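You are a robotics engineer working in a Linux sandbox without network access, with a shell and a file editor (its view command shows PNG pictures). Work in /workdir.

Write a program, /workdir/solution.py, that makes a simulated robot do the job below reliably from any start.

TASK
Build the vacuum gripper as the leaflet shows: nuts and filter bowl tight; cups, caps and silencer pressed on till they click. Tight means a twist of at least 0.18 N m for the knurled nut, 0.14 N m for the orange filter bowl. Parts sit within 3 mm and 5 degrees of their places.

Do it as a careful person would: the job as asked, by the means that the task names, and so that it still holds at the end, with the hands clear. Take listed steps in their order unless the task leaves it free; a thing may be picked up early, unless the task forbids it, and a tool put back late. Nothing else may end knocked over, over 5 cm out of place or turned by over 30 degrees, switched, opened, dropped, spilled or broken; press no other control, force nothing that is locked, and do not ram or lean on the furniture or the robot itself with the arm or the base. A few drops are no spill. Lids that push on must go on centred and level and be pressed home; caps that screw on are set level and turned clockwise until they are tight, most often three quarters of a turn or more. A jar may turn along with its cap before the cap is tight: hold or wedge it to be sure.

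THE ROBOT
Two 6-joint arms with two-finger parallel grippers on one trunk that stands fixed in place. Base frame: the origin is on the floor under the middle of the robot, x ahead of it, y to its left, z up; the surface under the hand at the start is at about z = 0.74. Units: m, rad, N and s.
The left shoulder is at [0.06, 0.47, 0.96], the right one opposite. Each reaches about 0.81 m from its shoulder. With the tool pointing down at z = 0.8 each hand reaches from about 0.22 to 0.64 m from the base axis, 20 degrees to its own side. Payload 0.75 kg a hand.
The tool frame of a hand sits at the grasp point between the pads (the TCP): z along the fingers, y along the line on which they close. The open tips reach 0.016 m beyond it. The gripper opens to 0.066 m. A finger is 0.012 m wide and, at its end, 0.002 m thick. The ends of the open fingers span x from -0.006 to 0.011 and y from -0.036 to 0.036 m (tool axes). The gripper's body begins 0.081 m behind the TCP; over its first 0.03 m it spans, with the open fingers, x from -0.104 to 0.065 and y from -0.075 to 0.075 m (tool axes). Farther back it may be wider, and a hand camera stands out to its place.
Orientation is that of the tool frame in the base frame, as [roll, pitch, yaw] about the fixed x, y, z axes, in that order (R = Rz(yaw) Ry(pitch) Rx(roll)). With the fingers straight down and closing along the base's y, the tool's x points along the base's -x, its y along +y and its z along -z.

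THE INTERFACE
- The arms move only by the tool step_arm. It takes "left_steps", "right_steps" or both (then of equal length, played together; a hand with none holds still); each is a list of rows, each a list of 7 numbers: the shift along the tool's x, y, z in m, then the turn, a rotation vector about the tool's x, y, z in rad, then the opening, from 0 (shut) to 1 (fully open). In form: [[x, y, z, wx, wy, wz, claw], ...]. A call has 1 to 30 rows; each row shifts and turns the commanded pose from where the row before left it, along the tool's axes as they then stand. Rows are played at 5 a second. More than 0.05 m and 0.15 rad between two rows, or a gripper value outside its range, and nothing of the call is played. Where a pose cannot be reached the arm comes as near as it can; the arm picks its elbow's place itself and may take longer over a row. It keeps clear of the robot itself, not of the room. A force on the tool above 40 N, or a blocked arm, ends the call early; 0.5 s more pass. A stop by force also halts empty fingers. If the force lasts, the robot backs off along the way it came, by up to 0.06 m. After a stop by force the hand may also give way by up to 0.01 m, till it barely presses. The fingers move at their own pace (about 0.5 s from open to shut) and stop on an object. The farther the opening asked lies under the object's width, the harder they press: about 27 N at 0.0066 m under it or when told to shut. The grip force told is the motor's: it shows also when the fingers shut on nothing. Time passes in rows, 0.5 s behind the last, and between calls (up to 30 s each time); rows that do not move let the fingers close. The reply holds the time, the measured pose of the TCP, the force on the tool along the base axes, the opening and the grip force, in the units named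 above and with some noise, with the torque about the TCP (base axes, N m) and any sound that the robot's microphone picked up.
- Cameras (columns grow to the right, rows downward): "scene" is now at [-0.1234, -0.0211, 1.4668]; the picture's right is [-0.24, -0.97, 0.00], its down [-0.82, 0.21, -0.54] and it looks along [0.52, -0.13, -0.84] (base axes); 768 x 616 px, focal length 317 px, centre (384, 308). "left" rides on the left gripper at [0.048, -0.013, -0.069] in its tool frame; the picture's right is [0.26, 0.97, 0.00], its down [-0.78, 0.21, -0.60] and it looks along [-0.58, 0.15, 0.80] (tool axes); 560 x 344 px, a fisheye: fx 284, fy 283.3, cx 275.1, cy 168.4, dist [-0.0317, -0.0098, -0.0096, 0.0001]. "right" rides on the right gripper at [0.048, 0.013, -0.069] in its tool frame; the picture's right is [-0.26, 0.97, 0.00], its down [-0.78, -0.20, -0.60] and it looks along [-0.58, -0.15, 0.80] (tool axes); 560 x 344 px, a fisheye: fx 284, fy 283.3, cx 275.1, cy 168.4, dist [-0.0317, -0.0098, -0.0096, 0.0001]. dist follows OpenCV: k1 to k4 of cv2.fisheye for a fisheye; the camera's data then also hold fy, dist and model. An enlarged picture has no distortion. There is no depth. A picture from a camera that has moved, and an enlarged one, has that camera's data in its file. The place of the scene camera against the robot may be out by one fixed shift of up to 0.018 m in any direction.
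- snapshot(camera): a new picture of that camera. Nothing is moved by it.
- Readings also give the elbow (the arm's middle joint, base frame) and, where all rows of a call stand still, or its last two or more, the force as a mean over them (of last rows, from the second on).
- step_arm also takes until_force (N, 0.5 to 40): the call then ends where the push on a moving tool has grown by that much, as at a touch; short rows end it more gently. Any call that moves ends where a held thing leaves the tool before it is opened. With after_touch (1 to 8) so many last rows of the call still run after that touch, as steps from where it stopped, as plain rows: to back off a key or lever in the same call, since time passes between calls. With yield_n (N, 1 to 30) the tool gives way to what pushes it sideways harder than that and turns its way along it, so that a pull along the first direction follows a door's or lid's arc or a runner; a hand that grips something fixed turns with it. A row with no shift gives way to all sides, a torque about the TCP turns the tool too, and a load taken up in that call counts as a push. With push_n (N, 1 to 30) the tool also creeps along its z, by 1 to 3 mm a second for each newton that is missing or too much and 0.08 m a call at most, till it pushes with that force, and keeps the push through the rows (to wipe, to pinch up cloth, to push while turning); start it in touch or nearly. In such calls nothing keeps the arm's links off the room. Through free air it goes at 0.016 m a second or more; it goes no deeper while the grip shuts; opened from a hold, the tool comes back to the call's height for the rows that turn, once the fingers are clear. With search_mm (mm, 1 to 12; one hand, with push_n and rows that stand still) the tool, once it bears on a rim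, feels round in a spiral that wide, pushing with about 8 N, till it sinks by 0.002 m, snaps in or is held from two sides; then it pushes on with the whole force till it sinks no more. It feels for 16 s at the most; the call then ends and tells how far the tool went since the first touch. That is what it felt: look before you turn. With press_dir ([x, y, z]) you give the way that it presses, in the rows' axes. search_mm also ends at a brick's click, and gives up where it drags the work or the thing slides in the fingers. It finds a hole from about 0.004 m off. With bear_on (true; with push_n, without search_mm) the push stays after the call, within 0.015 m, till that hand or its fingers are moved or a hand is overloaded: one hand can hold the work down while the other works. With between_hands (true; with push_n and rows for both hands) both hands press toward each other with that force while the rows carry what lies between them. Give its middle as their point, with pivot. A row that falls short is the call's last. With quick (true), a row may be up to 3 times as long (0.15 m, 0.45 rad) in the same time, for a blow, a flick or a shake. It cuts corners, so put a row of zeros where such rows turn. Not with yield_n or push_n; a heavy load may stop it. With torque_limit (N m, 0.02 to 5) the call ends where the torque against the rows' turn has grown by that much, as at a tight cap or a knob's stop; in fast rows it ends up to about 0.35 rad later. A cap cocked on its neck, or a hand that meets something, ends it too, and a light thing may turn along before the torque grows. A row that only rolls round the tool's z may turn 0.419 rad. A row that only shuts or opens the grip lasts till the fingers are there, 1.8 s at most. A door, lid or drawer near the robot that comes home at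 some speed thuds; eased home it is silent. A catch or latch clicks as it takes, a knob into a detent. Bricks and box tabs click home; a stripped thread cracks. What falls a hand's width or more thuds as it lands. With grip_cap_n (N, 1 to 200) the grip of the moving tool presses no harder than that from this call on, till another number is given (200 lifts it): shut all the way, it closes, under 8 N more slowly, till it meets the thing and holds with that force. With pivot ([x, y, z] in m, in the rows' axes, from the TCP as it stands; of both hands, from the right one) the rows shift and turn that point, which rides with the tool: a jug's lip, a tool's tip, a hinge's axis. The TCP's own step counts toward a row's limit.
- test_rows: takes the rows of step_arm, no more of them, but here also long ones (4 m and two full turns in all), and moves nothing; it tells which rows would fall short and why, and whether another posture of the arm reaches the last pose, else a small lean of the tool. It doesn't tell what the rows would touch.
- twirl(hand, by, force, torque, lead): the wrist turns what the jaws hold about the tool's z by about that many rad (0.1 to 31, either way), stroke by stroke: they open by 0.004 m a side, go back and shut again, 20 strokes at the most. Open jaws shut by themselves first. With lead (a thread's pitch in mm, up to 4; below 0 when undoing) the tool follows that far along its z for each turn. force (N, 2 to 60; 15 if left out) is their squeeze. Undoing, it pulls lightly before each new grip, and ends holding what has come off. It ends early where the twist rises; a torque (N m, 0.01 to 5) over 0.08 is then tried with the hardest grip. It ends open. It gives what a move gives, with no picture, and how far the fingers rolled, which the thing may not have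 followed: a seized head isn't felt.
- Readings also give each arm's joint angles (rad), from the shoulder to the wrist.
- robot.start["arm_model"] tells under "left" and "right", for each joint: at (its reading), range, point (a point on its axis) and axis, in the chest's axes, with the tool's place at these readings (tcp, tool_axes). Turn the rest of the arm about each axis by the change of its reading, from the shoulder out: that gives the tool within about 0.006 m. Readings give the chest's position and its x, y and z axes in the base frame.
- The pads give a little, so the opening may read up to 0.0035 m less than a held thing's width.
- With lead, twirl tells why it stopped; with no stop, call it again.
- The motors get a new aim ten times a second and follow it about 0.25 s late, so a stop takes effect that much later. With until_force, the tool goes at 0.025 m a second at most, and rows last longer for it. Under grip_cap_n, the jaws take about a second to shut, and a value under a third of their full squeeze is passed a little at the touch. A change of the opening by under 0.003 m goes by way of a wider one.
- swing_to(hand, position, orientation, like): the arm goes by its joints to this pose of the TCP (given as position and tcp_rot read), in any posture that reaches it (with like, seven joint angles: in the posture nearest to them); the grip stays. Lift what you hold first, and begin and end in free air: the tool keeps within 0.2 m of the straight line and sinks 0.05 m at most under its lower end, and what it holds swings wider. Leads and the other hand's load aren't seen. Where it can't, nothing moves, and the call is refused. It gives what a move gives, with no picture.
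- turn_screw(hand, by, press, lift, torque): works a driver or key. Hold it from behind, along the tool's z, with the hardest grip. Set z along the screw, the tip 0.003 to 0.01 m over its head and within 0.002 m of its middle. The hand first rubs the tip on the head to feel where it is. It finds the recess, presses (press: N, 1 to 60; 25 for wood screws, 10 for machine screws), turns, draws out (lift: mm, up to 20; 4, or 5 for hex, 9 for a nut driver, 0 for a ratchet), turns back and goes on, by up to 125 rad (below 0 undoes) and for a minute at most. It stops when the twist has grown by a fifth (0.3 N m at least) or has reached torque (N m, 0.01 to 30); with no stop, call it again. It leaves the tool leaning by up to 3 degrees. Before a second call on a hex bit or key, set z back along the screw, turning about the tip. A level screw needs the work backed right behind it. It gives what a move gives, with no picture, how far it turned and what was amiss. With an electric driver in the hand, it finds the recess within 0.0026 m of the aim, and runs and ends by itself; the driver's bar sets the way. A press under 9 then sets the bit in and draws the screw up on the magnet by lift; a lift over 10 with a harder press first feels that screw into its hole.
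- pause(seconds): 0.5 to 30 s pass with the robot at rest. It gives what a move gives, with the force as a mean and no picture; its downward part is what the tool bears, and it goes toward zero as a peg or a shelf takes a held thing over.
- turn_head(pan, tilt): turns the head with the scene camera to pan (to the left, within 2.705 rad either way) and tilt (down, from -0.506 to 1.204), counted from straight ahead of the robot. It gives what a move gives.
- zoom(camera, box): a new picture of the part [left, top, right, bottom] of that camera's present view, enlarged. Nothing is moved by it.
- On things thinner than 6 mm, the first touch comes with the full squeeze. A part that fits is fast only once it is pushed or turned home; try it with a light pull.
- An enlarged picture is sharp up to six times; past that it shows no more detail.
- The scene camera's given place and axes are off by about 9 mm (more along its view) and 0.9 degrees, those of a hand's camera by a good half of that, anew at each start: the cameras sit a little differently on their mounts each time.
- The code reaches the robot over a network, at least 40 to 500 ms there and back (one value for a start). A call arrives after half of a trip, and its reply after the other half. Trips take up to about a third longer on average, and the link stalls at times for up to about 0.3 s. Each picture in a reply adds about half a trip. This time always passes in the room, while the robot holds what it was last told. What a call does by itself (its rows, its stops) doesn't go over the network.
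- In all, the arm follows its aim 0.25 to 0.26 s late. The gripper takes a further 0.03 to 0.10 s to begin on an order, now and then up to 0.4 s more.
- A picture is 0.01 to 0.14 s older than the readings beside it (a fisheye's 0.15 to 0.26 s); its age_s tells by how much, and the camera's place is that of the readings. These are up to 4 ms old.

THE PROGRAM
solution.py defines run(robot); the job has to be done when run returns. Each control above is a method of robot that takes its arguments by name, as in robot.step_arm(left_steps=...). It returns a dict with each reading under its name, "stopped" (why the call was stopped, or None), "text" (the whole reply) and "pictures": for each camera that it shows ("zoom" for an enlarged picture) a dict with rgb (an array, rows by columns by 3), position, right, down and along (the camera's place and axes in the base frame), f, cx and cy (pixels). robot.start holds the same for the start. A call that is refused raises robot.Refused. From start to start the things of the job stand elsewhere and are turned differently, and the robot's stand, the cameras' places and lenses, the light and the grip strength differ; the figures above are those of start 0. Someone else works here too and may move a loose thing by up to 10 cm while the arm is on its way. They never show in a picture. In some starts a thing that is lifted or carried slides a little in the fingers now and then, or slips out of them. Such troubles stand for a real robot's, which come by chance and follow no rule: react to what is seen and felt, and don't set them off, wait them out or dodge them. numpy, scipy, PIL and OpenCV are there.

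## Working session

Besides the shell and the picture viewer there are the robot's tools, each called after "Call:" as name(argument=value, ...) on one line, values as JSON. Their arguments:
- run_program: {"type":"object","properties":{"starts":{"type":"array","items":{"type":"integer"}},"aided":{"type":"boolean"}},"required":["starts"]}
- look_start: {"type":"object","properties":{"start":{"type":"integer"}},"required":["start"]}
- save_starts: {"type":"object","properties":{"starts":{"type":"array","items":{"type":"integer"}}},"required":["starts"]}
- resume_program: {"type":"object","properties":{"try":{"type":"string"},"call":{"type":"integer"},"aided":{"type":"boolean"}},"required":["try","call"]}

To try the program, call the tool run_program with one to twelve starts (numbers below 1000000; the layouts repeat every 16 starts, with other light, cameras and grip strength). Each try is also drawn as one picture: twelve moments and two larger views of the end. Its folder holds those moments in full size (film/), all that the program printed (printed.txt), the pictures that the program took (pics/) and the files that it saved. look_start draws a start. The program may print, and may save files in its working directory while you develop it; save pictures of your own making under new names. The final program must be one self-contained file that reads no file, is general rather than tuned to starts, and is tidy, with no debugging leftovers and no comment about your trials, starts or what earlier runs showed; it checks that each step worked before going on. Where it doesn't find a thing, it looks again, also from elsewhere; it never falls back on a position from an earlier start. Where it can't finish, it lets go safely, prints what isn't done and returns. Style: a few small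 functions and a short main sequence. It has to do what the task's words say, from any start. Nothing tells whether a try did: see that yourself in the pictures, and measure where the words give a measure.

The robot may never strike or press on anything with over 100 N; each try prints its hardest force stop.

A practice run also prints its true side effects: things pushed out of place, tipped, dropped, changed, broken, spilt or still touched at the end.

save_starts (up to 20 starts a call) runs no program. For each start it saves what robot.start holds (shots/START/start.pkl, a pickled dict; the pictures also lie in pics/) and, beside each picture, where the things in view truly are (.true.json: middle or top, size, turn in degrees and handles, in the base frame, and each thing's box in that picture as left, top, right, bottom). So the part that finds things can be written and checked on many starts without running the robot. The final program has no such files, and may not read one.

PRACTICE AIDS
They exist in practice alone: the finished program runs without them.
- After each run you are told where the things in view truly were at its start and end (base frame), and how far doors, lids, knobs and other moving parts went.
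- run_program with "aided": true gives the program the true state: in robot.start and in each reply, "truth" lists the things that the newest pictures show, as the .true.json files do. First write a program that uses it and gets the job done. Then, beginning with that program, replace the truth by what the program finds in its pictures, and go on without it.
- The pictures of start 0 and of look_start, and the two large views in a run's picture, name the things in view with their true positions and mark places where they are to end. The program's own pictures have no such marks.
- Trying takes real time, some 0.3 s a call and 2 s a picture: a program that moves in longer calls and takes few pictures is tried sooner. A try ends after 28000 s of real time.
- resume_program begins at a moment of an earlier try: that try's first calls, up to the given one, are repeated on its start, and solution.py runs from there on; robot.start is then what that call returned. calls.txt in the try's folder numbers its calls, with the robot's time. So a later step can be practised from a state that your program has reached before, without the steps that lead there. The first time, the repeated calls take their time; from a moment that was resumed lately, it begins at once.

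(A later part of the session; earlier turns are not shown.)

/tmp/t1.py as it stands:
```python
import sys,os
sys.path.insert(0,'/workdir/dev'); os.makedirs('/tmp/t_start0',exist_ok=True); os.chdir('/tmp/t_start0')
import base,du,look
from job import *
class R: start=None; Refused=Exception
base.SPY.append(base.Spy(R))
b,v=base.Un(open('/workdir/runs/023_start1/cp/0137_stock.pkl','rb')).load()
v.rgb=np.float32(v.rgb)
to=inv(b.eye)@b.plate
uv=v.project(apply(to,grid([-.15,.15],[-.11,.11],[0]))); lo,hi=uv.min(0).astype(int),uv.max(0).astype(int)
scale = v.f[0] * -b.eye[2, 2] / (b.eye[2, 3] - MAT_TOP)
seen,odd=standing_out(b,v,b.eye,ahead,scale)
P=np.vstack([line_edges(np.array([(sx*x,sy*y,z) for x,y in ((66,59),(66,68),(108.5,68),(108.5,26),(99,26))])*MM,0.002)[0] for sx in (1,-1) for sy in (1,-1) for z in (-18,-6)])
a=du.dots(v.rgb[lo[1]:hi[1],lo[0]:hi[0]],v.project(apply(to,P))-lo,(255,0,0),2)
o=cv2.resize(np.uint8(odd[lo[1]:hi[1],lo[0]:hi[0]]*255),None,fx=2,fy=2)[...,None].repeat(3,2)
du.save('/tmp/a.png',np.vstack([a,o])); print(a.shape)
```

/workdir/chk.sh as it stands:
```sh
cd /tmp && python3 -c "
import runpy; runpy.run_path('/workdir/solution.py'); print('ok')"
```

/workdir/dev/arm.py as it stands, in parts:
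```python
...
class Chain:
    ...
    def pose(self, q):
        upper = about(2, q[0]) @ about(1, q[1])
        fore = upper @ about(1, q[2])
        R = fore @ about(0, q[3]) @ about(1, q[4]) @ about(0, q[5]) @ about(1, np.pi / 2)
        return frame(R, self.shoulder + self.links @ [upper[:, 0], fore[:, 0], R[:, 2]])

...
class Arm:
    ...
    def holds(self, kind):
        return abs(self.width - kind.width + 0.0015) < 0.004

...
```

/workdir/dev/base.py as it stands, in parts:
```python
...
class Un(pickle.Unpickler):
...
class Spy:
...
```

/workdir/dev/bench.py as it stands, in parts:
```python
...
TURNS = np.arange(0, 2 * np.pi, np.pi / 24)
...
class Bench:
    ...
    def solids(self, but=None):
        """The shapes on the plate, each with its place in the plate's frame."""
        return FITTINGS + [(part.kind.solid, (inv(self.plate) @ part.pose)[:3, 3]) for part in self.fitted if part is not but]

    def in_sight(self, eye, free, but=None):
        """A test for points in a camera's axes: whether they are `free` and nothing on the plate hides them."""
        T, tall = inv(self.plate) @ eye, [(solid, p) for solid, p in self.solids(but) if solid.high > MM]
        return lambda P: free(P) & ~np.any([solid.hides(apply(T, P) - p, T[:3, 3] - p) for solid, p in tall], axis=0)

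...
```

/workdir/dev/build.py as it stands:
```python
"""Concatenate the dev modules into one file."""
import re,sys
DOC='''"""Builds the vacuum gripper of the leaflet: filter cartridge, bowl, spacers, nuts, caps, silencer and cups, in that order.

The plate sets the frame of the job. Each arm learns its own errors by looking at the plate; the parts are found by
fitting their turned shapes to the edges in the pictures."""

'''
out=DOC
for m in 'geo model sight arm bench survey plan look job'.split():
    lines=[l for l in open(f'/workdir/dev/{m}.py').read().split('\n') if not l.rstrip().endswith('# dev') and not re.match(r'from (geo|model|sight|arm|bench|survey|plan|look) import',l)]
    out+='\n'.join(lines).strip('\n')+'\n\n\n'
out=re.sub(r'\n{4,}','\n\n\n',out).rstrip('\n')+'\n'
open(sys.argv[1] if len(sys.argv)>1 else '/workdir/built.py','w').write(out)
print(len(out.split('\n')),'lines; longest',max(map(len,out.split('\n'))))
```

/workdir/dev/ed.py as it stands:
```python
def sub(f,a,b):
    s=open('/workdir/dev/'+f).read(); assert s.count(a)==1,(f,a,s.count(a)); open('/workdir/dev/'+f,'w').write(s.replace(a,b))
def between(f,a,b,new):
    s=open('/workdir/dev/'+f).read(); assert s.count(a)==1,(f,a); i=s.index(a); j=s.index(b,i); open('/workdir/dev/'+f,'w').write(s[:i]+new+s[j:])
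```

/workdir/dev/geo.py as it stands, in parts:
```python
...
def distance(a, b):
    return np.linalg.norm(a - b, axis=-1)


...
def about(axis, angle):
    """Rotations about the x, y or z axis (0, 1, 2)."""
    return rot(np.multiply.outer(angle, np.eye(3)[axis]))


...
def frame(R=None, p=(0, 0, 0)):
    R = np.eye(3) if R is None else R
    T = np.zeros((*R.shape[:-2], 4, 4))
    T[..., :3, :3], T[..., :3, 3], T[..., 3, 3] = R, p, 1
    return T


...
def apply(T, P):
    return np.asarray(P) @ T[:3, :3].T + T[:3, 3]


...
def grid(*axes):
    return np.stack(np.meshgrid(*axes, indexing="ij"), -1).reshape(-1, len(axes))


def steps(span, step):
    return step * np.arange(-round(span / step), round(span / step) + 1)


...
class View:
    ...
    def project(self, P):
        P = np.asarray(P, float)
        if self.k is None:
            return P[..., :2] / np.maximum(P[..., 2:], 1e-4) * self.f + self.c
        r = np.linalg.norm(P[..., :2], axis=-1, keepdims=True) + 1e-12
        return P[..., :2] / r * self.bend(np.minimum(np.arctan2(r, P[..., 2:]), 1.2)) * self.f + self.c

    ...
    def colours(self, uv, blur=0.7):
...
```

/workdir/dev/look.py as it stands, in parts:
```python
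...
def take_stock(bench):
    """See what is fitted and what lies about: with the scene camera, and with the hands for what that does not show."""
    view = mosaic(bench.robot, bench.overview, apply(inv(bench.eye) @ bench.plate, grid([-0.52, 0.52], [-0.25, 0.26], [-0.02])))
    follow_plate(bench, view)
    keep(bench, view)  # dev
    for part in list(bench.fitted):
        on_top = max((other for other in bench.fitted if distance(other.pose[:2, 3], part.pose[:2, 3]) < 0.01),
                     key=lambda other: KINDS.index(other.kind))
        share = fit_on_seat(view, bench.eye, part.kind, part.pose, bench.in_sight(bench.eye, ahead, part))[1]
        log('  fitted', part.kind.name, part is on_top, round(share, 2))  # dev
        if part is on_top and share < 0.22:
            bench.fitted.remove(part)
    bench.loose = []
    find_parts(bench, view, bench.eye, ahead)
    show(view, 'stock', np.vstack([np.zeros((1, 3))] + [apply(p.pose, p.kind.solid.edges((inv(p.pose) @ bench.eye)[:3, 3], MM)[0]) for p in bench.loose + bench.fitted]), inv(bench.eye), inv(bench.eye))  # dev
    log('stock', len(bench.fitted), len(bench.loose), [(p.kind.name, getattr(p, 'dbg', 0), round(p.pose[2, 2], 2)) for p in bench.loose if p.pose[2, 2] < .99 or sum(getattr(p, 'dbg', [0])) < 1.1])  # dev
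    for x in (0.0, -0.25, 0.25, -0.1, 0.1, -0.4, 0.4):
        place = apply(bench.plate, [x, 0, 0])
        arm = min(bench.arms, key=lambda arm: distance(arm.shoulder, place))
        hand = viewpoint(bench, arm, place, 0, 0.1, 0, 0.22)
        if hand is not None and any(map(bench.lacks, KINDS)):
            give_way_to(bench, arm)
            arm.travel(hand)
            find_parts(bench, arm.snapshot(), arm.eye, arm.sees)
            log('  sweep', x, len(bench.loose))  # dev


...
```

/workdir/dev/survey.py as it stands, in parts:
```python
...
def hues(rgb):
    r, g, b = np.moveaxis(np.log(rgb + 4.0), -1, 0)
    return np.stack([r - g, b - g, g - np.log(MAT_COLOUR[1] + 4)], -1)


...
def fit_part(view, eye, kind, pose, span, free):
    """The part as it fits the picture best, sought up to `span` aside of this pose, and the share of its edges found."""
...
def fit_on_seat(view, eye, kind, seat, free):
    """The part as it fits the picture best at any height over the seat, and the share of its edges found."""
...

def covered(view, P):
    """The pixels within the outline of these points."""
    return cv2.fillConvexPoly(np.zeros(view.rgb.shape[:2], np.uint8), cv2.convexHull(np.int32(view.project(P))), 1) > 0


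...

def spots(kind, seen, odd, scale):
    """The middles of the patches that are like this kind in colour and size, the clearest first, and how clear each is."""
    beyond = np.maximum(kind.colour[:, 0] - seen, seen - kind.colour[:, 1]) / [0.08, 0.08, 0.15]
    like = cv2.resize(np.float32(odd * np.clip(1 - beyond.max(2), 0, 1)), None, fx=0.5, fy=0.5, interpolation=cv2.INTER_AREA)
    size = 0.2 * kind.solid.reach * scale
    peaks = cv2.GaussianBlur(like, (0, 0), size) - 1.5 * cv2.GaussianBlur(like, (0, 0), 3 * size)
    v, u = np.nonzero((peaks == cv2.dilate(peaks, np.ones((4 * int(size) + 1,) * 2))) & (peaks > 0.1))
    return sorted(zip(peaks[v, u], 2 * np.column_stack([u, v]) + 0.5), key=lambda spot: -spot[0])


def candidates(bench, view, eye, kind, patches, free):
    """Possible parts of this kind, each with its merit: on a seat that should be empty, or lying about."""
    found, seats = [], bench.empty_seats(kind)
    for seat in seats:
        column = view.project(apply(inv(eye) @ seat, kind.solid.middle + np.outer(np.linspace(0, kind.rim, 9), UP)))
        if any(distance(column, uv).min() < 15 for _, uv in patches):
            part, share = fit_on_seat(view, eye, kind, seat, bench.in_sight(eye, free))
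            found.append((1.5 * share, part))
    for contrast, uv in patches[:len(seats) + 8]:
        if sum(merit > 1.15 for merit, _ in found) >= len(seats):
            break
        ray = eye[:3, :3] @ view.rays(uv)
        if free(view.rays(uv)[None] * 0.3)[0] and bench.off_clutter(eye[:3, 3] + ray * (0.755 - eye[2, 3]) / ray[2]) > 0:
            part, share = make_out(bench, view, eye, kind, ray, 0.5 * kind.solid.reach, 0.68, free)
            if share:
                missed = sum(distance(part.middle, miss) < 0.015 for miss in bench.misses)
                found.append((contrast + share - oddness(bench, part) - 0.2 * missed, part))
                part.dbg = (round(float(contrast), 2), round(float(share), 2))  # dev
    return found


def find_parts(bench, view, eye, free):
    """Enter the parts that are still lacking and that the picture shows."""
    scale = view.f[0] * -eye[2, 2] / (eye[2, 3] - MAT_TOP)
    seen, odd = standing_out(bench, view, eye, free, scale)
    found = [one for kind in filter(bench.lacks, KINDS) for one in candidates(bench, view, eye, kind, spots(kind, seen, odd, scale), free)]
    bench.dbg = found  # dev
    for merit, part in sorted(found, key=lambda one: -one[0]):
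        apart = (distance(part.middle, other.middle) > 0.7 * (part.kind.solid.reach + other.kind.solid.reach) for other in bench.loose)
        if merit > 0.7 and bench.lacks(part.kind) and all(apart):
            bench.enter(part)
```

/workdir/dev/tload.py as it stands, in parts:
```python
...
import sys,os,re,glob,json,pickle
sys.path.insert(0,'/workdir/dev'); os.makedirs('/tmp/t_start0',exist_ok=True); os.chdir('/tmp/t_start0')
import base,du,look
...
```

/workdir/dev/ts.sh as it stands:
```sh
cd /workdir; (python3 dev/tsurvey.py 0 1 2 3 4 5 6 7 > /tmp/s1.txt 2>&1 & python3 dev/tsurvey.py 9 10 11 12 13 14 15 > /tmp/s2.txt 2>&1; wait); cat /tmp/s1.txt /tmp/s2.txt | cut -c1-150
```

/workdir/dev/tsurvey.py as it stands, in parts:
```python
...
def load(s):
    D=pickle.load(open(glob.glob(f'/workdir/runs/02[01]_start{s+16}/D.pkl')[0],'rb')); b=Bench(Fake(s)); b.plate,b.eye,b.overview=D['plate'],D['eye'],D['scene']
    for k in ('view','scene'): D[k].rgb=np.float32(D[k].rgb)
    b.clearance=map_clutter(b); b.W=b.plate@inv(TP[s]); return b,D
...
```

View /tmp/a.png

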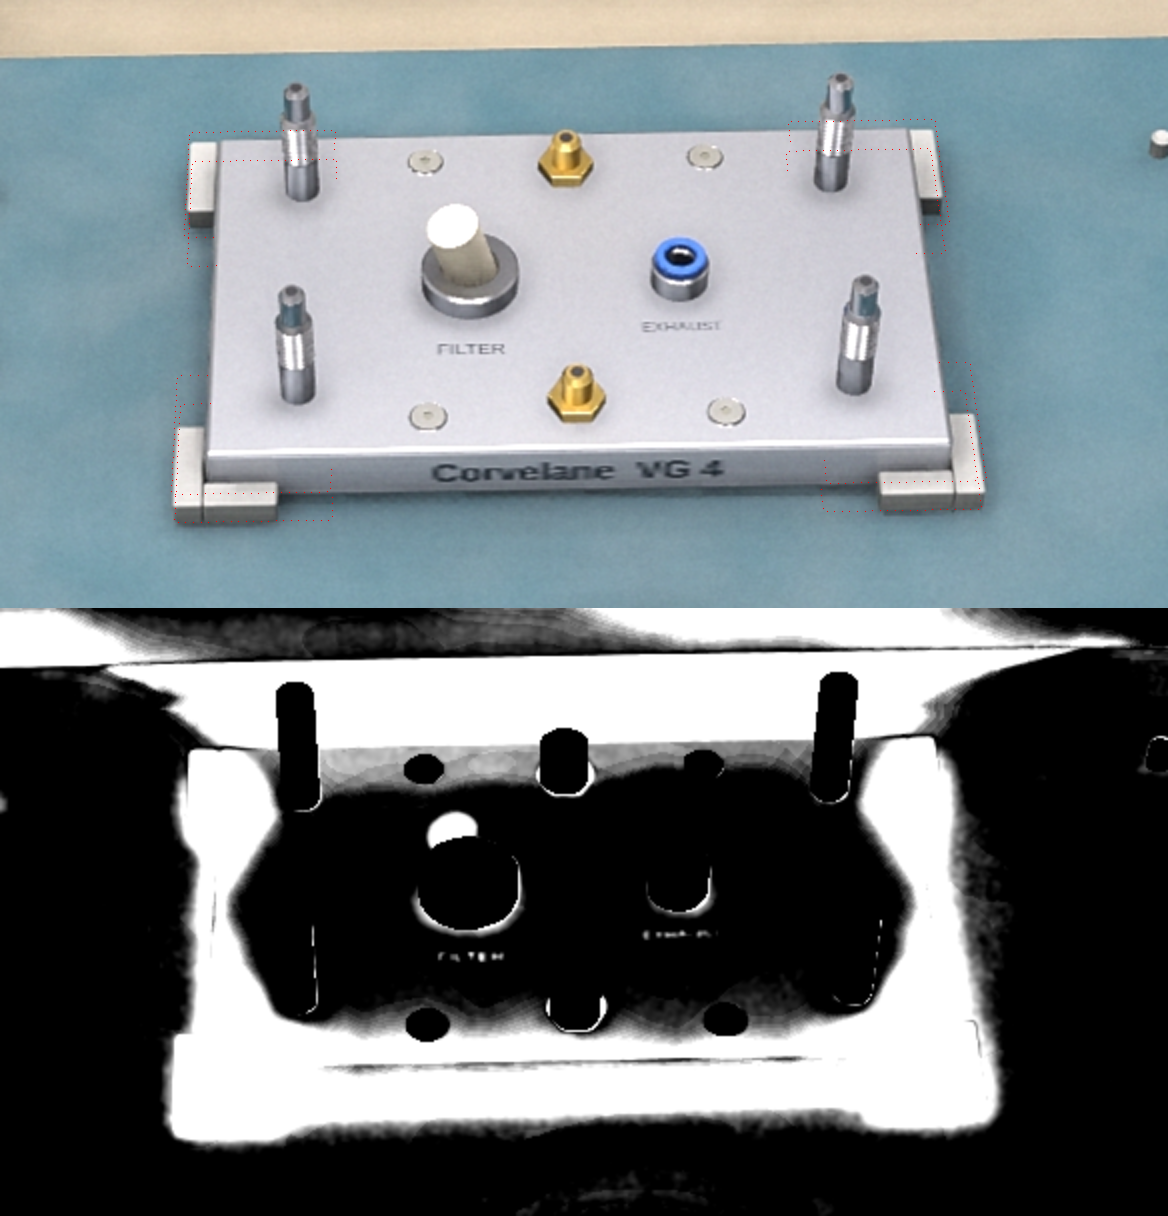

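```bash
cd /workdir; python3 - <<'EOF'
import sys; sys.path.insert(0,'/workdir/dev')
from ed import *
between('survey.py','def covered(','def spots(','''def covered(view, T, P):
    """The pixels within the outline of these points of the frame T."""
    outline = cv2.convexHull(np.int32(view.project(apply(T, P))))
    return cv2.fillConvexPoly(np.zeros(view.rgb.shape[:2], np.uint8), outline, 1) > 0


def standing_out(bench, view, eye, free, scale):
    """The picture's hues, and how much each pixel differs from the ground about it and is none of the bench's own."""
    T, sheet = inv(eye) @ bench.plate, grid(steps(1, 0.25), steps(1, 0.25), [1])
    mat = apply(T, grid(steps(0.36, 0.02), MAT_MIDDLE[1] + steps(0.12, 0.02), [MAT_TOP - PLATE_TOP]))
    mat = view.project(mat[view.holds(view.project(mat)) & free(mat)])
    rgb = cv2.GaussianBlur(view.rgb, (0, 0), 1) * np.float32(MAT_COLOUR / np.median(view.colours(mat), axis=0))
    top = covered(view, T, sheet * [*PLATE_HALF, 0])
    nest = covered(view, T, np.vstack([sheet * [*PLATE_HALF + 0.011, z] for z in (-0.018, -0.004)]))
    ground = np.where(nest[..., None], MAT_COLOUR, rgb)
    ground = cv2.medianBlur(np.uint8(np.clip(ground / 2, 0, 255)), 2 * int(0.04 * scale) + 1) * 2.0
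    ground[top] = np.median(rgb[top], axis=0) if top.any() else 0
    seen = hues(rgb)
    odd = np.clip(np.linalg.norm((seen - hues(ground)) / [0.1, 0.1, 0.12], axis=2) - 0.6, 0, 1)
    posts = [(solid.radius, p, solid.high) for solid, p in bench.solids()]
    posts += [(radius, [x, y, MAT_TOP - PLATE_TOP], high) for x, y, radius, high in PEGS]
    for radius, p, high in posts:
        odd[covered(view, T, np.vstack([p + about(2, TURNS) @ [radius, 0, z] for z in (0, high)]))] = 0
    odd[(nest & ~top | covered(view, T, LABEL)) & (np.abs(seen[..., :2]).max(2) < 0.13)] = 0
    return seen, odd


''')
sub('survey.py','''        if any(distance(column, uv).min() < 15 for _, uv in patches):
            part, share = fit_on_seat(view, eye, kind, seat, bench.in_sight(eye, free))
            found.append((1.5 * share, part))
''','''        if any(distance(column, uv).min() < 15 + 8 * MM * scale for _, uv in patches):
            fits = [fit_on_seat(view, eye, kind, seat, bench.in_sight(eye, free))]
            for heading in TURNS[::6] if fits[0][1] < 0.75 else []:
                cocked = fits[0][0].pose @ frame(about(2, heading) @ about(1, 0.25))
                fits.append(fit_part(view, eye, kind, cocked, 0.004, bench.in_sight(eye, free)))
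            part, share = max(fits, key=lambda fit: fit[1] + 0.15 * (fit is fits[0]))
            found.append((1.5 * share, part))
            part.dbg = ('seat', [round(float(f[1]), 2) for f in fits])  # dev
''')
sub('survey.py','def candidates(bench, view, eye, kind, patches, free):','def candidates(bench, view, eye, kind, patches, free, scale):')
sub('survey.py','spots(kind, seen, odd, scale), free)]','spots(kind, seen, odd, scale), free, scale)]')
sub('look.py',"or sum(getattr(p, 'dbg', [0])) < 1.1])","or getattr(p, 'dbg', [0])[0] == 'seat' or sum(getattr(p, 'dbg', [0])) < 1.1])")
EOF
cat >> /tmp/t1.py <<'EOF'
b.loose=[]; import time; t=time.time(); find_parts(b,v,b.eye,ahead); print(time.time()-t)
for m,p in b.dbg: print(round(m,2),p.kind.name,getattr(p,'dbg',0),(apply(inv(b.plate),p.middle)*1000).round(1),p.pose[:3,2],p in b.loose,p in b.fitted)
EOF
python3 /tmp/t1.py; cat dev/ts.sh dev/tsurvey.py
```

```text
(608, 1168, 3)
4.841914415359497
1.33 filter cartridge ('seat', [0.24, 0.32, 0.18, 0.23, 0.65, 0.72, 0.89, 0.55, 0.24]) [-29.9  -3.3  18.2] [-0.18  0.21  0.96] True False
1.24 filter bowl (0.54, 0.69) [-340.1 -111.8   -1.6] [-0. -0.  1.] True False
1.38 spacer (0.55, 0.82) [-280.   106.    -9.9] [0. 0. 1.] True False
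1.37 spacer (0.55, 0.82) [-370.9   47.9   -9.8] [ 0. -0.  1.] True False
1.38 spacer (0.55, 0.83) [-257.     8.2   -9.9] [0. 0. 1.] True False
1.4 spacer (0.54, 0.97) [-187.8  133.9  -16.2] [1.   0.   0.07] True False
0.23 nut ('seat', [0.15, 0.21, 0.19, 0.16, 0.18, 0.21, 0.17, 0.2, 0.16]) [-75.   38.   34.4] [-0.  0.  1.] False False
1.38 nut (0.45, 0.93) [-188.9    1.9  -12. ] [-0.  0.  1.] True False
0.41 nut (0.44, 0.75) [688.6 142.2 -13.9] [ 0.   -0.71  0.7 ] False False
1.35 nut (0.42, 0.92) [-283.9  -40.2  -11.9] [-0. -0.  1.] True False
1.28 nut (0.41, 0.87) [  79.  -164.   -11.8] [-0. -0.  1.] True False
1.31 nut (0.37, 0.94) [-170.  -186.9  -12. ] [-0. -0.  1.] True False
1.43 cap (0.55, 0.88) [ 218.2 -106.7   -9.8] [-0.  0.  1.] True False
1.44 cap (0.54, 0.9) [ -61.  -150.7  -10. ] [-0.  0.  1.] True False
1.42 silencer (0.45, 0.97) [ 182.3 -192.5   -0.3] [-0.  0.  1.] True False
1.26 cup (0.53, 0.73) [336.4  80.7  -5.5] [ 0. -0.  1.] True False
1.22 cup (0.51, 0.71) [340.6 -26.9  -5.5] [ 0. -0.  1.] True False
1.21 cup (0.5, 0.71) [ 290.4 -113.5   -5.5] [ 0. -0.  1.] True False
1.25 cup (0.48, 0.77) [  11.1 -140.5   -5.6] [ 0. -0.  1.] True False
cd /workdir; (python3 dev/tsurvey.py 0 1 2 3 4 5 6 7 > /tmp/s1.txt 2>&1 & python3 dev/tsurvey.py 9 10 11 12 13 14 15 > /tmp/s2.txt 2>&1; wait); cat /tmp/s1.txt /tmp/s2.txt | cut -c1-150
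import sys,time; sys.path.insert(0,'/workdir/dev')
from du import *
from survey import *
import survey
NAMES={k.name.split()[-1]:k for k in KINDS}
TP=pickle.load(open('/workdir/dev/trueplates.pkl','rb'))
class Fake:
    def __init__(r,s): r.start=pickle.load(open(f'/workdir/shots/{s}/start.pkl','rb'))
def load(s):
    D=pickle.load(open(glob.glob(f'/workdir/runs/02[01]_start{s+16}/D.pkl')[0],'rb')); b=Bench(Fake(s)); b.plate,b.eye,b.overview=D['plate'],D['eye'],D['scene']
    for k in ('view','scene'): D[k].rgb=np.float32(D[k].rgb)
    b.clearance=map_clutter(b); b.W=b.plate@inv(TP[s]); return b,D
def report(b,view,truth,W,name):
    for merit,p in sorted(b.dbg,key=lambda m:(KINDS.index(m[1].kind),-m[0])):
        c=[t for t in truth if t['name'].split()[-1]==p.kind.name.split()[-1]]; txt='?'; e=np.zeros(3); t={'tilt':0}
        if c:
            t=min(c,key=lambda t:np.linalg.norm(apply(W,t['centre'])-p.middle)); e=(p.middle-apply(W,t['centre']))*1000
            txt=f"err {e.round(0)} tilt {t['tilt']}" if np.linalg.norm(e)<20 else 'none'
        ok=p in b.loose; tilt=np.degrees(np.arccos(np.clip(p.pose[2,2],-1,1)))
        good=ok and txt!='none' and abs(tilt-t['tilt'])<6 and np.linalg.norm(e)<3
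        if not good and (ok or merit>0.7 or txt.startswith('err')) or good and merit<0.95: print('   ','TAKEN' if ok else 'left ',p.kind.name,getattr(p,'dbg',None),'tilt',round(tilt),txt,(inv(b.plate)@p.pose)[:2,3].round(2))
    for t in truth:
        if not any(np.linalg.norm(apply(W,t['centre'])-p.middle)<0.02 for p in b.loose): print('    MISSING',t['name'],t['tilt'],apply(inv(b.plate)@W,t['centre']).round(3),b.off_clutter(apply(W,t['centre'])))
    print(name,len(b.loose),'min merit',{k.name[-4:]:round(float(min([m for m,p in b.dbg if p in b.loose and p.kind is k],default=0)),2) for k in KINDS},flush=True)
    im=view.rgb
    for p in b.loose:
        T=inv(b.eye)@p.pose; im=dots(im,view.project(apply(T,p.kind.solid.edges(inv(T)[:3,3],0.001)[0])))
    G=grid(*MAP,[TABLE_TOP]); G=G[(b.off_clutter(G)>0)&(b.off_clutter(G)<0.005)]
    return dots(im,view.project(apply(inv(b.eye),G)),(255,255,0),1,2)
if __name__=='__main__':
  ims=[]
  for s in map(int,sys.argv[1:]):
    b,D=load(s); t0=time.time(); find_parts(b,D['view'],b.eye,ahead)
    ims.append(report(b,D['view'],D['truth'],b.W,f'{s} {time.time()-t0:.0f}s'))
  save('/tmp/a.png',montage(ims,1 if len(ims)<4 else 2,420))
```

View /tmp/a.png

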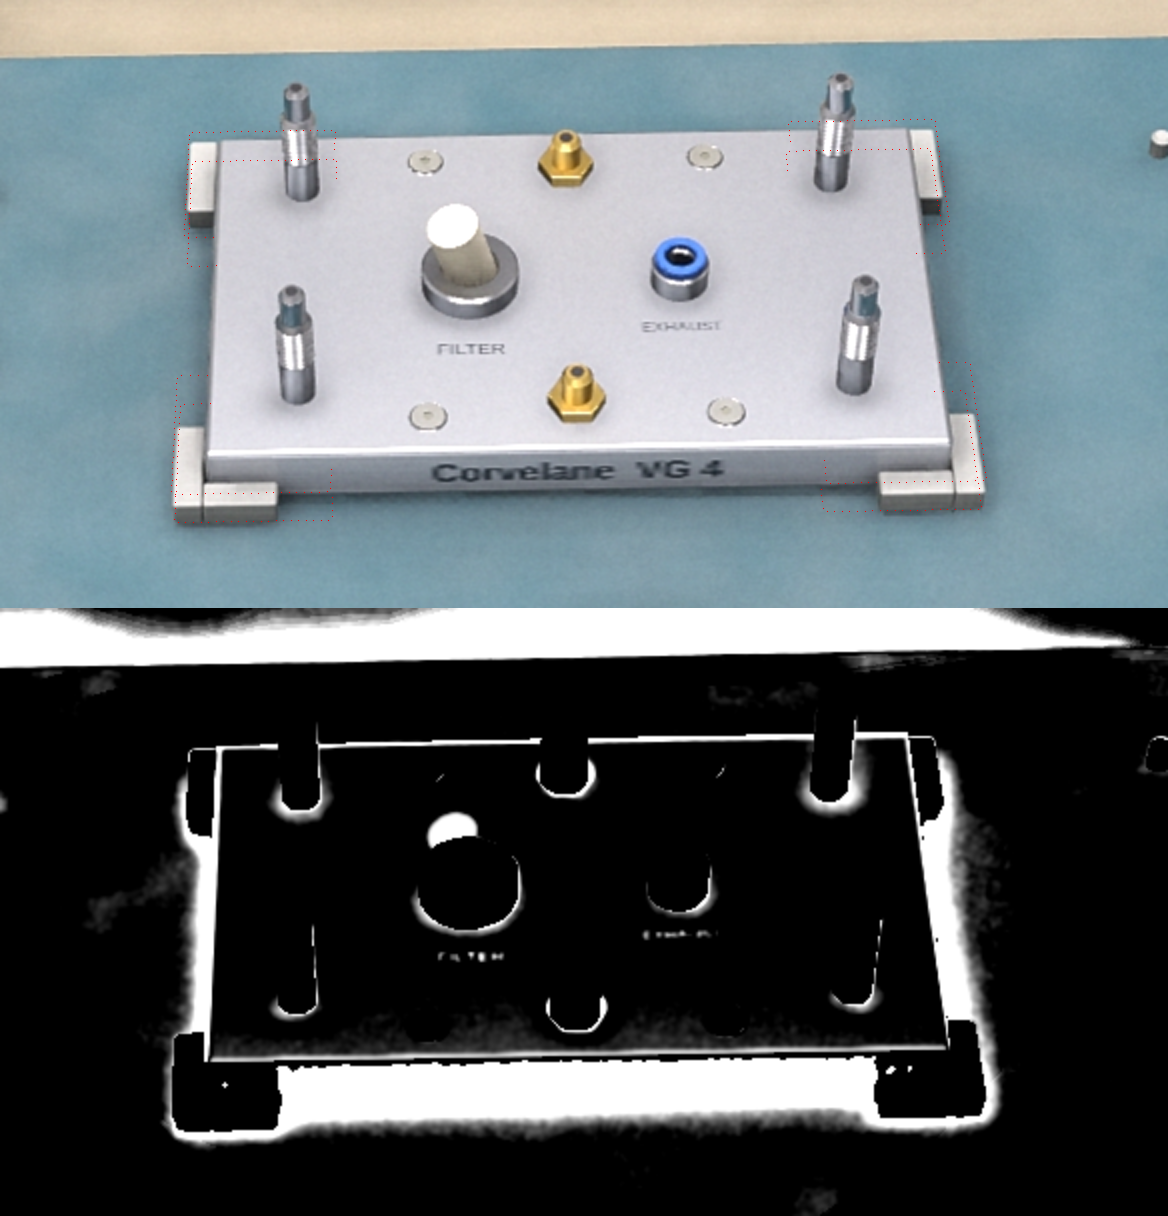

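```bash
cd /workdir; sh dev/ts.sh; cat > dev/tstock.py <<'EOF'
import sys,os,glob,time
sys.path.insert(0,'/workdir/dev'); os.makedirs('/tmp/t_start0',exist_ok=True); os.chdir('/tmp/t_start0')
import base,du,look
from job import *
class R: start=None; Refused=Exception
base.SPY.append(base.Spy(R))
for f in sorted(glob.glob('/workdir/runs/'+sys.argv[1]+'*/cp/*_stock.pkl')):
    b,v=base.Un(open(f,'rb')).load(); v.rgb=np.float32(v.rgb); n=len(b.fitted)
    if len(sys.argv)>2:
        for p in list(b.fitted):
            if not any(o is not p and distance(o.pose[:2,3],p.pose[:2,3])<.01 and KINDS.index(o.kind)>KINDS.index(p.kind) for o in b.fitted) and not p.kind.clicks: b.fitted.remove(p)
    b.loose=[]; t=time.time(); find_parts(b,v,b.eye,ahead)
    print(f[14:],n,len(b.fitted),len(b.loose),f'{time.time()-t:.0f}s',[(p.kind.name,round(m,2),p.dbg,p in b.loose,p in b.fitted) for m,p in b.dbg if (p in b.loose and m<1.1) or (m>0.6 and p.dbg[0]=='seat')],flush=True)
EOF
python3 dev/tstock.py 023 x
```

```text
0 3s 17 min merit {'idge': 1.5, 'bowl': 1.28, 'acer': 1.38, 'nut': 1.19, 'cap': 1.46, 'ncer': 1.2, 'cup': 1.22}
1 5s 17 min merit {'idge': 1.42, 'bowl': 1.25, 'acer': 1.35, 'nut': 1.32, 'cap': 1.44, 'ncer': 1.41, 'cup': 1.28}
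    left  nut (0.47, 0.69) tilt 51 none [ 0.59 -0.02]
    TAKEN cup (0.53, 0.72) tilt 0 err [ 8. -1. -8.] tilt 0 [-0.02  0.12]
2 29s 17 min merit {'idge': 1.41, 'bowl': 1.33, 'acer': 1.19, 'nut': 1.15, 'cap': 1.39, 'ncer': 1.4, 'cup': 1.16}
3 10s 17 min merit {'idge': 1.5, 'bowl': 1.21, 'acer': 1.35, 'nut': 1.21, 'cap': 1.4, 'ncer': 1.26, 'cup': 1.11}
    left  nut (0.37, 0.45) tilt 88 none [-0.06 -0.16]
    TAKEN cup (0.54, 0.73) tilt 0 err [ 8. -5. -8.] tilt 0 [0.26 0.12]
4 6s 17 min merit {'idge': 1.34, 'bowl': 1.3, 'acer': 1.35, 'nut': 1.28, 'cap': 1.41, 'ncer': 1.29, 'cup': 1.21}
    TAKEN spacer (0.55, 0.82) tilt 0 err [-9. -2.  8.] tilt 0 [-0.28  0.12]
5 10s 17 min merit {'idge': 1.49, 'bowl': 1.25, 'acer': 1.18, 'nut': 1.24, 'cap': 1.43, 'ncer': 1.31, 'cup': 1.14}
    TAKEN cup (0.43, 0.55) tilt 53 err [ 1. -0. -0.] tilt 54 [0.27 0.12]
6 17s 17 min merit {'idge': 1.47, 'bowl': 1.29, 'acer': 1.35, 'nut': 1.25, 'cap': 1.44, 'ncer': 1.42, 'cup': 0.87}
    TAKEN nut (0.36, 0.91) tilt 0 err [ 7.  0. -8.] tilt 0 [-0.04  0.12]
    TAKEN nut (0.48, 0.79) tilt 144 err [1. 0. 3.] tilt 37 [-0.15  0.13]
7 12s 17 min merit {'idge': 1.36, 'bowl': 1.26, 'acer': 1.33, 'nut': 1.08, 'cap': 1.27, 'ncer': 1.41, 'cup': 1.19}
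9 4s 17 min merit {'idge': 1.49, 'bowl': 1.28, 'acer': 1.38, 'nut': 1.3, 'cap': 1.43, 'ncer': 1.32, 'cup': 1.19}
10 30s 17 min merit {'idge': 1.47, 'bowl': 1.14, 'acer': 1.33, 'nut': 1.26, 'cap': 1.38, 'ncer': 1.33, 'cup': 1.24}
    left  nut (0.31, 0.53) tilt 88 none [-0.29 -0.02]
11 8s 17 min merit {'idge': 1.46, 'bowl': 1.27, 'acer': 1.3, 'nut': 1.22, 'cap': 1.43, 'ncer': 1.32, 'cup': 1.18}
    left  nut (0.44, 0.55) tilt 145 none [-0.07 -0.13]
    left  nut (0.41, 0.75) tilt 47 none [ 0.6  -0.02]
12 9s 17 min merit {'idge': 1.48, 'bowl': 1.27, 'acer': 1.34, 'nut': 1.23, 'cap': 1.27, 'ncer': 1.39, 'cup': 1.24}
    left  filter cartridge (0.44, 0.41) tilt 87 none [0.25 0.12]
    left  nut (0.52, 0.51) tilt 88 none [-0.29  0.08]
13 6s 17 min merit {'idge': 1.38, 'bowl': 1.23, 'acer': 1.35, 'nut': 1.26, 'cap': 1.34, 'ncer': 1.32, 'cup': 1.21}
14 7s 17 min merit {'idge': 1.46, 'bowl': 1.28, 'acer': 1.31, 'nut': 1.21, 'cap': 1.39, 'ncer': 1.41, 'cup': 1.22}
15 6s 17 min merit {'idge': 1.49, 'bowl': 1.17, 'acer': 1.36, 'nut': 1.19, 'cap': 1.43, 'ncer': 1.38, 'cup': 1.22}
023_start0/cp/0062_stock.pkl 0 0 17 3s []
023_start0/cp/0444_stock.pkl 4 5 12 13s [('filter bowl', 1.14, ('seat', [0.76]), False, True), ('spacer', 1.39, ('seat', [0.93]), False, True), ('spacer', 1.35, ('seat', [0.9]), False, True), ('spacer', 1.38, ('seat', [0.92]), False, True)]
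023_start0/cp/0457_stock.pkl 5 5 12 18s [('filter bowl', 1.12, ('seat', [0.74, 0.39, 0.6, 0.62, 0.73, 0.46, 0.57, 0.58, 0.43]), False, True), ('spacer', 1.34, ('seat', [0.89]), False, True), ('spacer', 1.37, ('seat', [0.91]), False, True), ('spacer', 1.36, ('seat', [0.91]), False, True)]
023_start0/cp/0538_stock.pkl 5 6 11 18s [('filter bowl', 1.12, ('seat', [0.75, 0.4, 0.59, 0.62, 0.72, 0.45, 0.58, 0.57, 0.41]), False, True), ('spacer', 1.34, ('seat', [0.89]), False, True), ('spacer', 1.35, ('seat', [0.9]), False, True), ('spacer', 1.38, ('seat', [0.92]), False, True), ('spacer', 1.36, ('seat', [0.91]), False, True)]
023_start0/cp/1322_stock.pkl 17 17 0 1s [('filter bowl', 1.22, ('seat', [0.81]), False, True)]
023_start1/cp/0061_stock.pkl 0 0 17 5s []
023_start1/cp/0137_stock.pkl 0 0 17 5s [('filter cartridge', 1.33, ('seat', [0.24, 0.32, 0.18, 0.23, 0.65, 0.72, 0.89, 0.55, 0.24]), True, False)]
023_start1/cp/0154_stock.pkl 0 0 17 5s [('filter cartridge', 1.34, ('seat', [0.25, 0.23, 0.18, 0.33, 0.63, 0.78, 0.89, 0.61, 0.24]), True, False)]
023_start1/cp/0176_stock.pkl 0 0 17 5s [('filter cartridge', 1.33, ('seat', [0.21, 0.29, 0.18, 0.3, 0.63, 0.72, 0.88, 0.58, 0.26]), True, False)]
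023_start1/cp/0191_stock.pkl 0 0 17 5s [('filter cartridge', 1.32, ('seat', [0.22, 0.23, 0.18, 0.3, 0.65, 0.79, 0.88, 0.55, 0.26]), True, False)]
023_start1/cp/0206_stock.pkl 0 0 17 5s [('filter cartridge', 1.34, ('seat', [0.26, 0.31, 0.19, 0.24, 0.63, 0.82, 0.89, 0.58, 0.27]), True, False)]
023_start1/cp/0456_stock.pkl 2 3 14 19s [('filter bowl', 1.14, ('seat', [0.76]), False, True), ('spacer', 1.25, ('seat', [0.83]), False, True)]
023_start1/cp/1617_stock.pkl 15 14 3 16s [('filter bowl', 1.14, ('seat', [0.76]), False, True), ('nut', 1.49, ('seat', [0.99]), False, True), ('nut', 0.94, (0.24, 0.86), True, False), ('cup', 1.08, ('seat', [0.72, 0.76, 0.7, 0.64, 0.75, 0.72, 0.41, 0.4, 0.5]), True, False)]
023_start1/cp/1684_stock.pkl 17 17 0 1s [('filter bowl', 1.13, ('seat', [0.75]), False, True)]
023_start10/cp/0060_stock.pkl 0 0 17 12s []
023_start10/cp/1231_stock.pkl 17 17 0 5s [('filter bowl', 1.08, ('seat', [0.72, 0.43, 0.58, 0.59, 0.72, 0.45, 0.59, 0.58, 0.57]), False, True)]
023_start3/cp/0061_stock.pkl 0 0 17 4s []
023_start3/cp/0627_stock.pkl 8 8 9 25s [('filter bowl', 1.1, ('seat', [0.74, 0.73, 0.53, 0.54, 0.54, 0.43, 0.57, 0.58, 0.57]), False, True), ('spacer', 1.36, ('seat', [0.9]), False, True), ('spacer', 1.35, ('seat', [0.9]), False, True), ('nut', 1.47, ('seat', [0.98]), False, True), ('nut', 1.41, ('seat', [0.94]), False, True)]
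023_start3/cp/0732_stock.pkl 8 8 9 17s [('filter bowl', 1.08, ('seat', [0.72, 0.41, 0.56, 0.57, 0.56, 0.72, 0.57, 0.58, 0.59]), False, True), ('spacer', 1.32, ('seat', [0.88]), False, True), ('spacer', 1.34, ('seat', [0.9]), False, True), ('nut', 1.44, ('seat', [0.96]), False, True), ('nut', 1.45, ('seat', [0.97]), False, True)]
023_start3/cp/1296_stock.pkl 17 17 0 5s [('filter bowl', 1.1, ('seat', [0.73, 0.43, 0.57, 0.55, 0.53, 0.47, 0.54, 0.58, 0.56]), False, True)]
```

```bash
cd /workdir; rm -rf runs/022_*/cp runs/023_*/cp/*_{cup,nut,spacer,cap,screw,silencer,bowl}.pkl.none; sh chk.sh; python3 dev/build.py; python3 dev/feas.py 2 2>&1 | tail -3
```

```text
ok
1512 lines; longest 146
    reply = self.robot.step_arm(**{self.side + "_steps": rows[i:i + 30]}, **options)
            ^^^^^^^^^^^^^^^^^^^
AttributeError: 'Fake' object has no attribute 'step_arm'
```

Call:
run_program(starts=[2,6,7,8], aided=true)

```text
start 2: the program ran to its end; ended at 2372 s after 1327 calls; force stops 0; side effects: none; picture: runs/024_start2/film.png
truly, at the start (base frame, m): blue spacer middle [0.61, 0.198, 0.748], turned -40.0 degrees; blue spacer middle [0.318, 0.189, 0.756], turned 149.0 degrees; blue spacer middle [0.484, 0.116, 0.756], turned -134.0 degrees; blue spacer middle [0.368, -0.104, 0.756], turned 160.0 degrees; filter cartridge middle [0.434, 0.072, 0.761], turned 62.0 degrees; knurled nut middle [0.605, 0.124, 0.751], turned 166.0 degrees; suction cup middle [0.598, -0.049, 0.761], turned -95.0 degrees; knurled nut middle [0.513, 0.309, 0.754], turned 119.0 degrees; suction cup middle [0.323, -0.2, 0.761], turned -27.0 degrees; knurled nut middle [0.376, 0.31, 0.754], turned -127.0 degrees; suction cup middle [0.557, -0.31, 0.761], turned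 29.0 degrees; knurled nut middle [0.451, 0.323, 0.754], turned 52.0 degrees; suction cup middle [0.42, -0.309, 0.761], turned -109.0 degrees; red blanking cap middle [0.318, -0.021, 0.756], turned 65.0 degrees; red blanking cap middle [0.288, -0.327, 0.756], turned -61.0 degrees; orange filter bowl middle [0.31, 0.106, 0.764], turned 54.0 degrees
truly, at the end (base frame, m): blue spacer middle [0.524, 0.005, 0.774], turned -68.0 degrees; blue spacer middle [0.448, -0.144, 0.774], turned 23.0 degrees; blue spacer middle [0.524, -0.145, 0.774], turned -131.0 degrees; knurled nut middle [0.448, -0.145, 0.788], turned 131.0 degrees; suction cup middle [0.524, -0.145, 0.809], turned -60.0 degrees; knurled nut middle [0.448, 0.005, 0.788], turned -21.0 degrees; suction cup middle [0.448, 0.005, 0.809], turned 32.0 degrees; knurled nut middle [0.524, 0.005, 0.788], turned 88.0 degrees; suction cup middle [0.448, -0.145, 0.809], turned 132.0 degrees; knurled nut middle [0.524, -0.145, 0.788], turned 42.0 degrees; suction cup middle [0.524, 0.005, 0.809], turned -12.0 degrees; red blanking cap middle [0.53, -0.07, 0.778], turned 128.0 degrees; red blanking cap middle [0.442, -0.07, 0.778], turned 158.0 degrees; orange filter bowl middle [0.486, -0.042, 0.783], turned 30.0 degrees; bronze silencer middle [0.486, -0.1, 0.785], turned 149.0 degrees; address label middle [0.564, -0.57, 0.815], turned -90.0 degrees
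The vacuum gripper is built.

start 6: the program ran to its end; ended at 2184 s after 1259 calls; force stops 0; side effects: none; picture: runs/024_start6/film.png
truly, at the start (base frame, m): blue spacer middle [0.558, 0.31, 0.756], turned 39.0 degrees; blue spacer middle [0.398, 0.192, 0.756], turned -45.0 degrees; blue spacer middle [0.583, 0.237, 0.756], turned 1.0 degrees; blue spacer middle [0.474, 0.305, 0.756], turned 143.0 degrees; filter cartridge middle [0.568, 0.275, 0.761], turned -72.0 degrees; knurled nut middle [0.525, 0.251, 0.754], turned 37.0 degrees; suction cup middle [0.528, -0.254, 0.761], turned 178.0 degrees; knurled nut middle [0.333, -0.06, 0.754], turned 22.0 degrees; suction cup middle [0.616, -0.338, 0.754], turned 115.0 degrees; knurled nut middle [0.355, 0.036, 0.754], turned -179.0 degrees; suction cup middle [0.427, -0.368, 0.761], turned 24.0 degrees; knurled nut middle [0.342, 0.178, 0.754], turned 73.0 degrees; suction cup middle [0.375, -0.213, 0.761], turned 101.0 degrees; red blanking cap middle [0.543, -0.356, 0.756], turned -144.0 degrees; red blanking cap middle [0.291, -0.063, 0.756], turned -85.0 degrees; orange filter bowl middle [0.324, 0.091, 0.764], turned 8.0 degrees
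truly, at the end (base frame, m): blue spacer middle [0.524, 0.005, 0.774], turned -48.0 degrees; blue spacer middle [0.448, 0.005, 0.774], turned 55.0 degrees; blue spacer middle [0.524, -0.145, 0.774], turned 54.0 degrees; knurled nut middle [0.448, 0.005, 0.788], turned 157.0 degrees; suction cup middle [0.523, -0.145, 0.809], turned -133.0 degrees; knurled nut middle [0.523, -0.145, 0.788], turned 33.0 degrees; suction cup middle [0.448, 0.005, 0.809], turned 102.0 degrees; knurled nut middle [0.447, -0.145, 0.788], turned 80.0 degrees; suction cup middle [0.447, -0.145, 0.809], turned 148.0 degrees; knurled nut middle [0.524, 0.005, 0.788], turned -163.0 degrees; suction cup middle [0.524, 0.005, 0.809], turned -152.0 degrees; red blanking cap middle [0.53, -0.07, 0.778], turned 141.0 degrees; red blanking cap middle [0.442, -0.07, 0.778], turned -163.0 degrees; orange filter bowl middle [0.486, -0.042, 0.783], turned -61.0 degrees; bronze silencer middle [0.485, -0.1, 0.785], turned 130.0 degrees; brown mailer left inner wall middle [0.435, -0.706, 0.741], turned to 0.0 degrees (shut 90.0, open 0.0)
truly, parts that move: brown mailer left inner wall turns from 90 (shut) to 0 (open) degrees: 0 at the start, 0 to 0 on the way, 0 at the end
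The vacuum gripper is built.

start 7: the program ran to its end; ended at 719 s after 368 calls; force stops 0; side effects: none; picture: runs/024_start7/film.png
truly, at the start (base frame, m): blue spacer middle [0.434, 0.114, 0.756], turned -177.0 degrees; blue spacer middle [0.543, -0.172, 0.756], turned -176.0 degrees; blue spacer middle [0.283, -0.089, 0.756], turned 176.0 degrees; blue spacer middle [0.418, 0.258, 0.756], turned -38.0 degrees; filter cartridge middle [0.277, 0.062, 0.761], turned -60.0 degrees; knurled nut middle [0.286, 0.3, 0.754], turned 154.0 degrees; suction cup middle [0.278, 0.013, 0.761], turned -154.0 degrees; knurled nut middle [0.557, 0.132, 0.75], turned -3.0 degrees; suction cup middle [0.429, -0.169, 0.761], turned 38.0 degrees; knurled nut middle [0.344, 0.097, 0.754], turned -2.0 degrees; suction cup middle [0.338, -0.14, 0.761], turned 12.0 degrees; knurled nut middle [0.549, 0.022, 0.754], turned -114.0 degrees; suction cup middle [0.375, -0.325, 0.761], turned -118.0 degrees; red blanking cap middle [0.487, -0.316, 0.756], turned -3.0 degrees; red blanking cap middle [0.559, -0.029, 0.748], turned -158.0 degrees; orange filter bowl middle [0.528, 0.29, 0.764], turned -101.0 degrees
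truly, at the end (base frame, m): blue spacer middle [0.434, 0.114, 0.756], turned -177.0 degrees; blue spacer middle [0.543, -0.172, 0.756], turned -176.0 degrees; blue spacer middle [0.283, -0.089, 0.756], turned 176.0 degrees; blue spacer middle [0.418, 0.258, 0.756], turned -38.0 degrees; filter cartridge middle [0.435, 0.008, 0.779], turned -27.0 degrees; knurled nut middle [0.286, 0.3, 0.754], turned 154.0 degrees; suction cup middle [0.278, 0.013, 0.761], turned -154.0 degrees; knurled nut middle [0.557, 0.132, 0.75], turned -3.0 degrees; suction cup middle [0.429, -0.169, 0.761], turned 38.0 degrees; knurled nut middle [0.344, 0.097, 0.754], turned -2.0 degrees; suction cup middle [0.338, -0.14, 0.761], turned 12.0 degrees; knurled nut middle [0.27, 0.142, 0.754], turned -9.0 degrees; suction cup middle [0.375, -0.325, 0.761], turned -118.0 degrees; red blanking cap middle [0.487, -0.316, 0.756], turned -3.0 degrees; red blanking cap middle [0.507, -0.381, 0.756], turned 55.0 degrees; orange filter bowl middle [0.338, 0.19, 0.764], turned -105.0 degrees
Looking again, because the filter bowl does not go onto its fitting.
Looking again, because a pose was out of reach.
Looking again, because a pose was out of reach.
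Looking again, because a pose was out of reach.
Looking again, because a pose was out of reach.
Looking again, because a pose was out of reach.
Looking again, because a pose was out of reach.
Looking again, because a pose was out of reach.
Not done: filter bowl not fitted, spacer not fitted, spacer not fitted, spacer not fitted, spacer not fitted, nut not fitted, nut not fitted, nut not fitted, nut not fitted, cap not fitted, cap not fitted, silencer not fitted, cup not fitted, cup not fitted, cup not fitted, cup not fitted.

start 8: the program ran to its end; ended at 2499 s after 1311 calls; force stops 0; side effects: none; picture: runs/024_start8/film.png
truly, at the start (base frame, m): blue spacer middle [0.439, 0.327, 0.756], turned -26.0 degrees; blue spacer middle [0.518, 0.316, 0.756], turned 71.0 degrees; blue spacer middle [0.346, 0.126, 0.756], turned 132.0 degrees; blue spacer middle [0.414, 0.096, 0.756], turned 81.0 degrees; filter cartridge middle [0.302, 0.114, 0.761], turned 118.0 degrees; knurled nut middle [0.366, -0.126, 0.754], turned 35.0 degrees; suction cup middle [0.303, -0.118, 0.761], turned 55.0 degrees; knurled nut middle [0.413, 0.218, 0.754], turned 146.0 degrees; suction cup middle [0.412, -0.301, 0.761], turned 159.0 degrees; knurled nut middle [0.297, 0.015, 0.754], turned -39.0 degrees; suction cup middle [0.579, -0.121, 0.761], turned -88.0 degrees; knurled nut middle [0.459, 0.266, 0.754], turned 85.0 degrees; suction cup middle [0.582, -0.312, 0.761], turned -23.0 degrees; red blanking cap middle [0.436, 0.051, 0.756], turned -97.0 degrees; red blanking cap middle [0.331, -0.177, 0.756], turned -102.0 degrees; orange filter bowl middle [0.371, -0.065, 0.764], turned -26.0 degrees
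truly, at the end (base frame, m): blue spacer middle [0.524, 0.006, 0.774], turned 164.0 degrees; blue spacer middle [0.524, -0.144, 0.774], turned -158.0 degrees; blue spacer middle [0.448, -0.144, 0.774], turned 134.0 degrees; knurled nut middle [0.524, -0.144, 0.788], turned -70.0 degrees; suction cup middle [0.304, -0.118, 0.761], turned 55.0 degrees; knurled nut middle [0.448, 0.006, 0.788], turned -146.0 degrees; suction cup middle [0.413, -0.301, 0.761], turned 159.0 degrees; knurled nut middle [0.448, -0.144, 0.788], turned -7.0 degrees; suction cup middle [0.58, -0.121, 0.761], turned -88.0 degrees; knurled nut middle [0.524, 0.006, 0.788], turned 175.0 degrees; suction cup middle [0.524, -0.144, 0.809], turned 93.0 degrees; red blanking cap middle [0.442, -0.069, 0.778], turned -59.0 degrees; red blanking cap middle [0.53, -0.069, 0.778], turned -176.0 degrees; orange filter bowl middle [0.486, -0.041, 0.783], turned -124.0 degrees; bronze silencer middle [0.486, -0.099, 0.785], turned -74.0 degrees; address label middle [0.564, -0.57, 0.815], turned -90.0 degrees
Looking again, because the fingers met something on their way down.
Looking again, because a pose was out of reach.
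Looking again, because a pose was out of reach.
Looking again, because the fingers met something on their way down.
Looking again, because the fingers met something on their way down.
Looking again, because the fingers met something on their way down.
Looking again, because a pose was out of reach.
Looking again, because a pose was out of reach.
Not done: cup not fitted, cup not fitted, cup not fitted.
```

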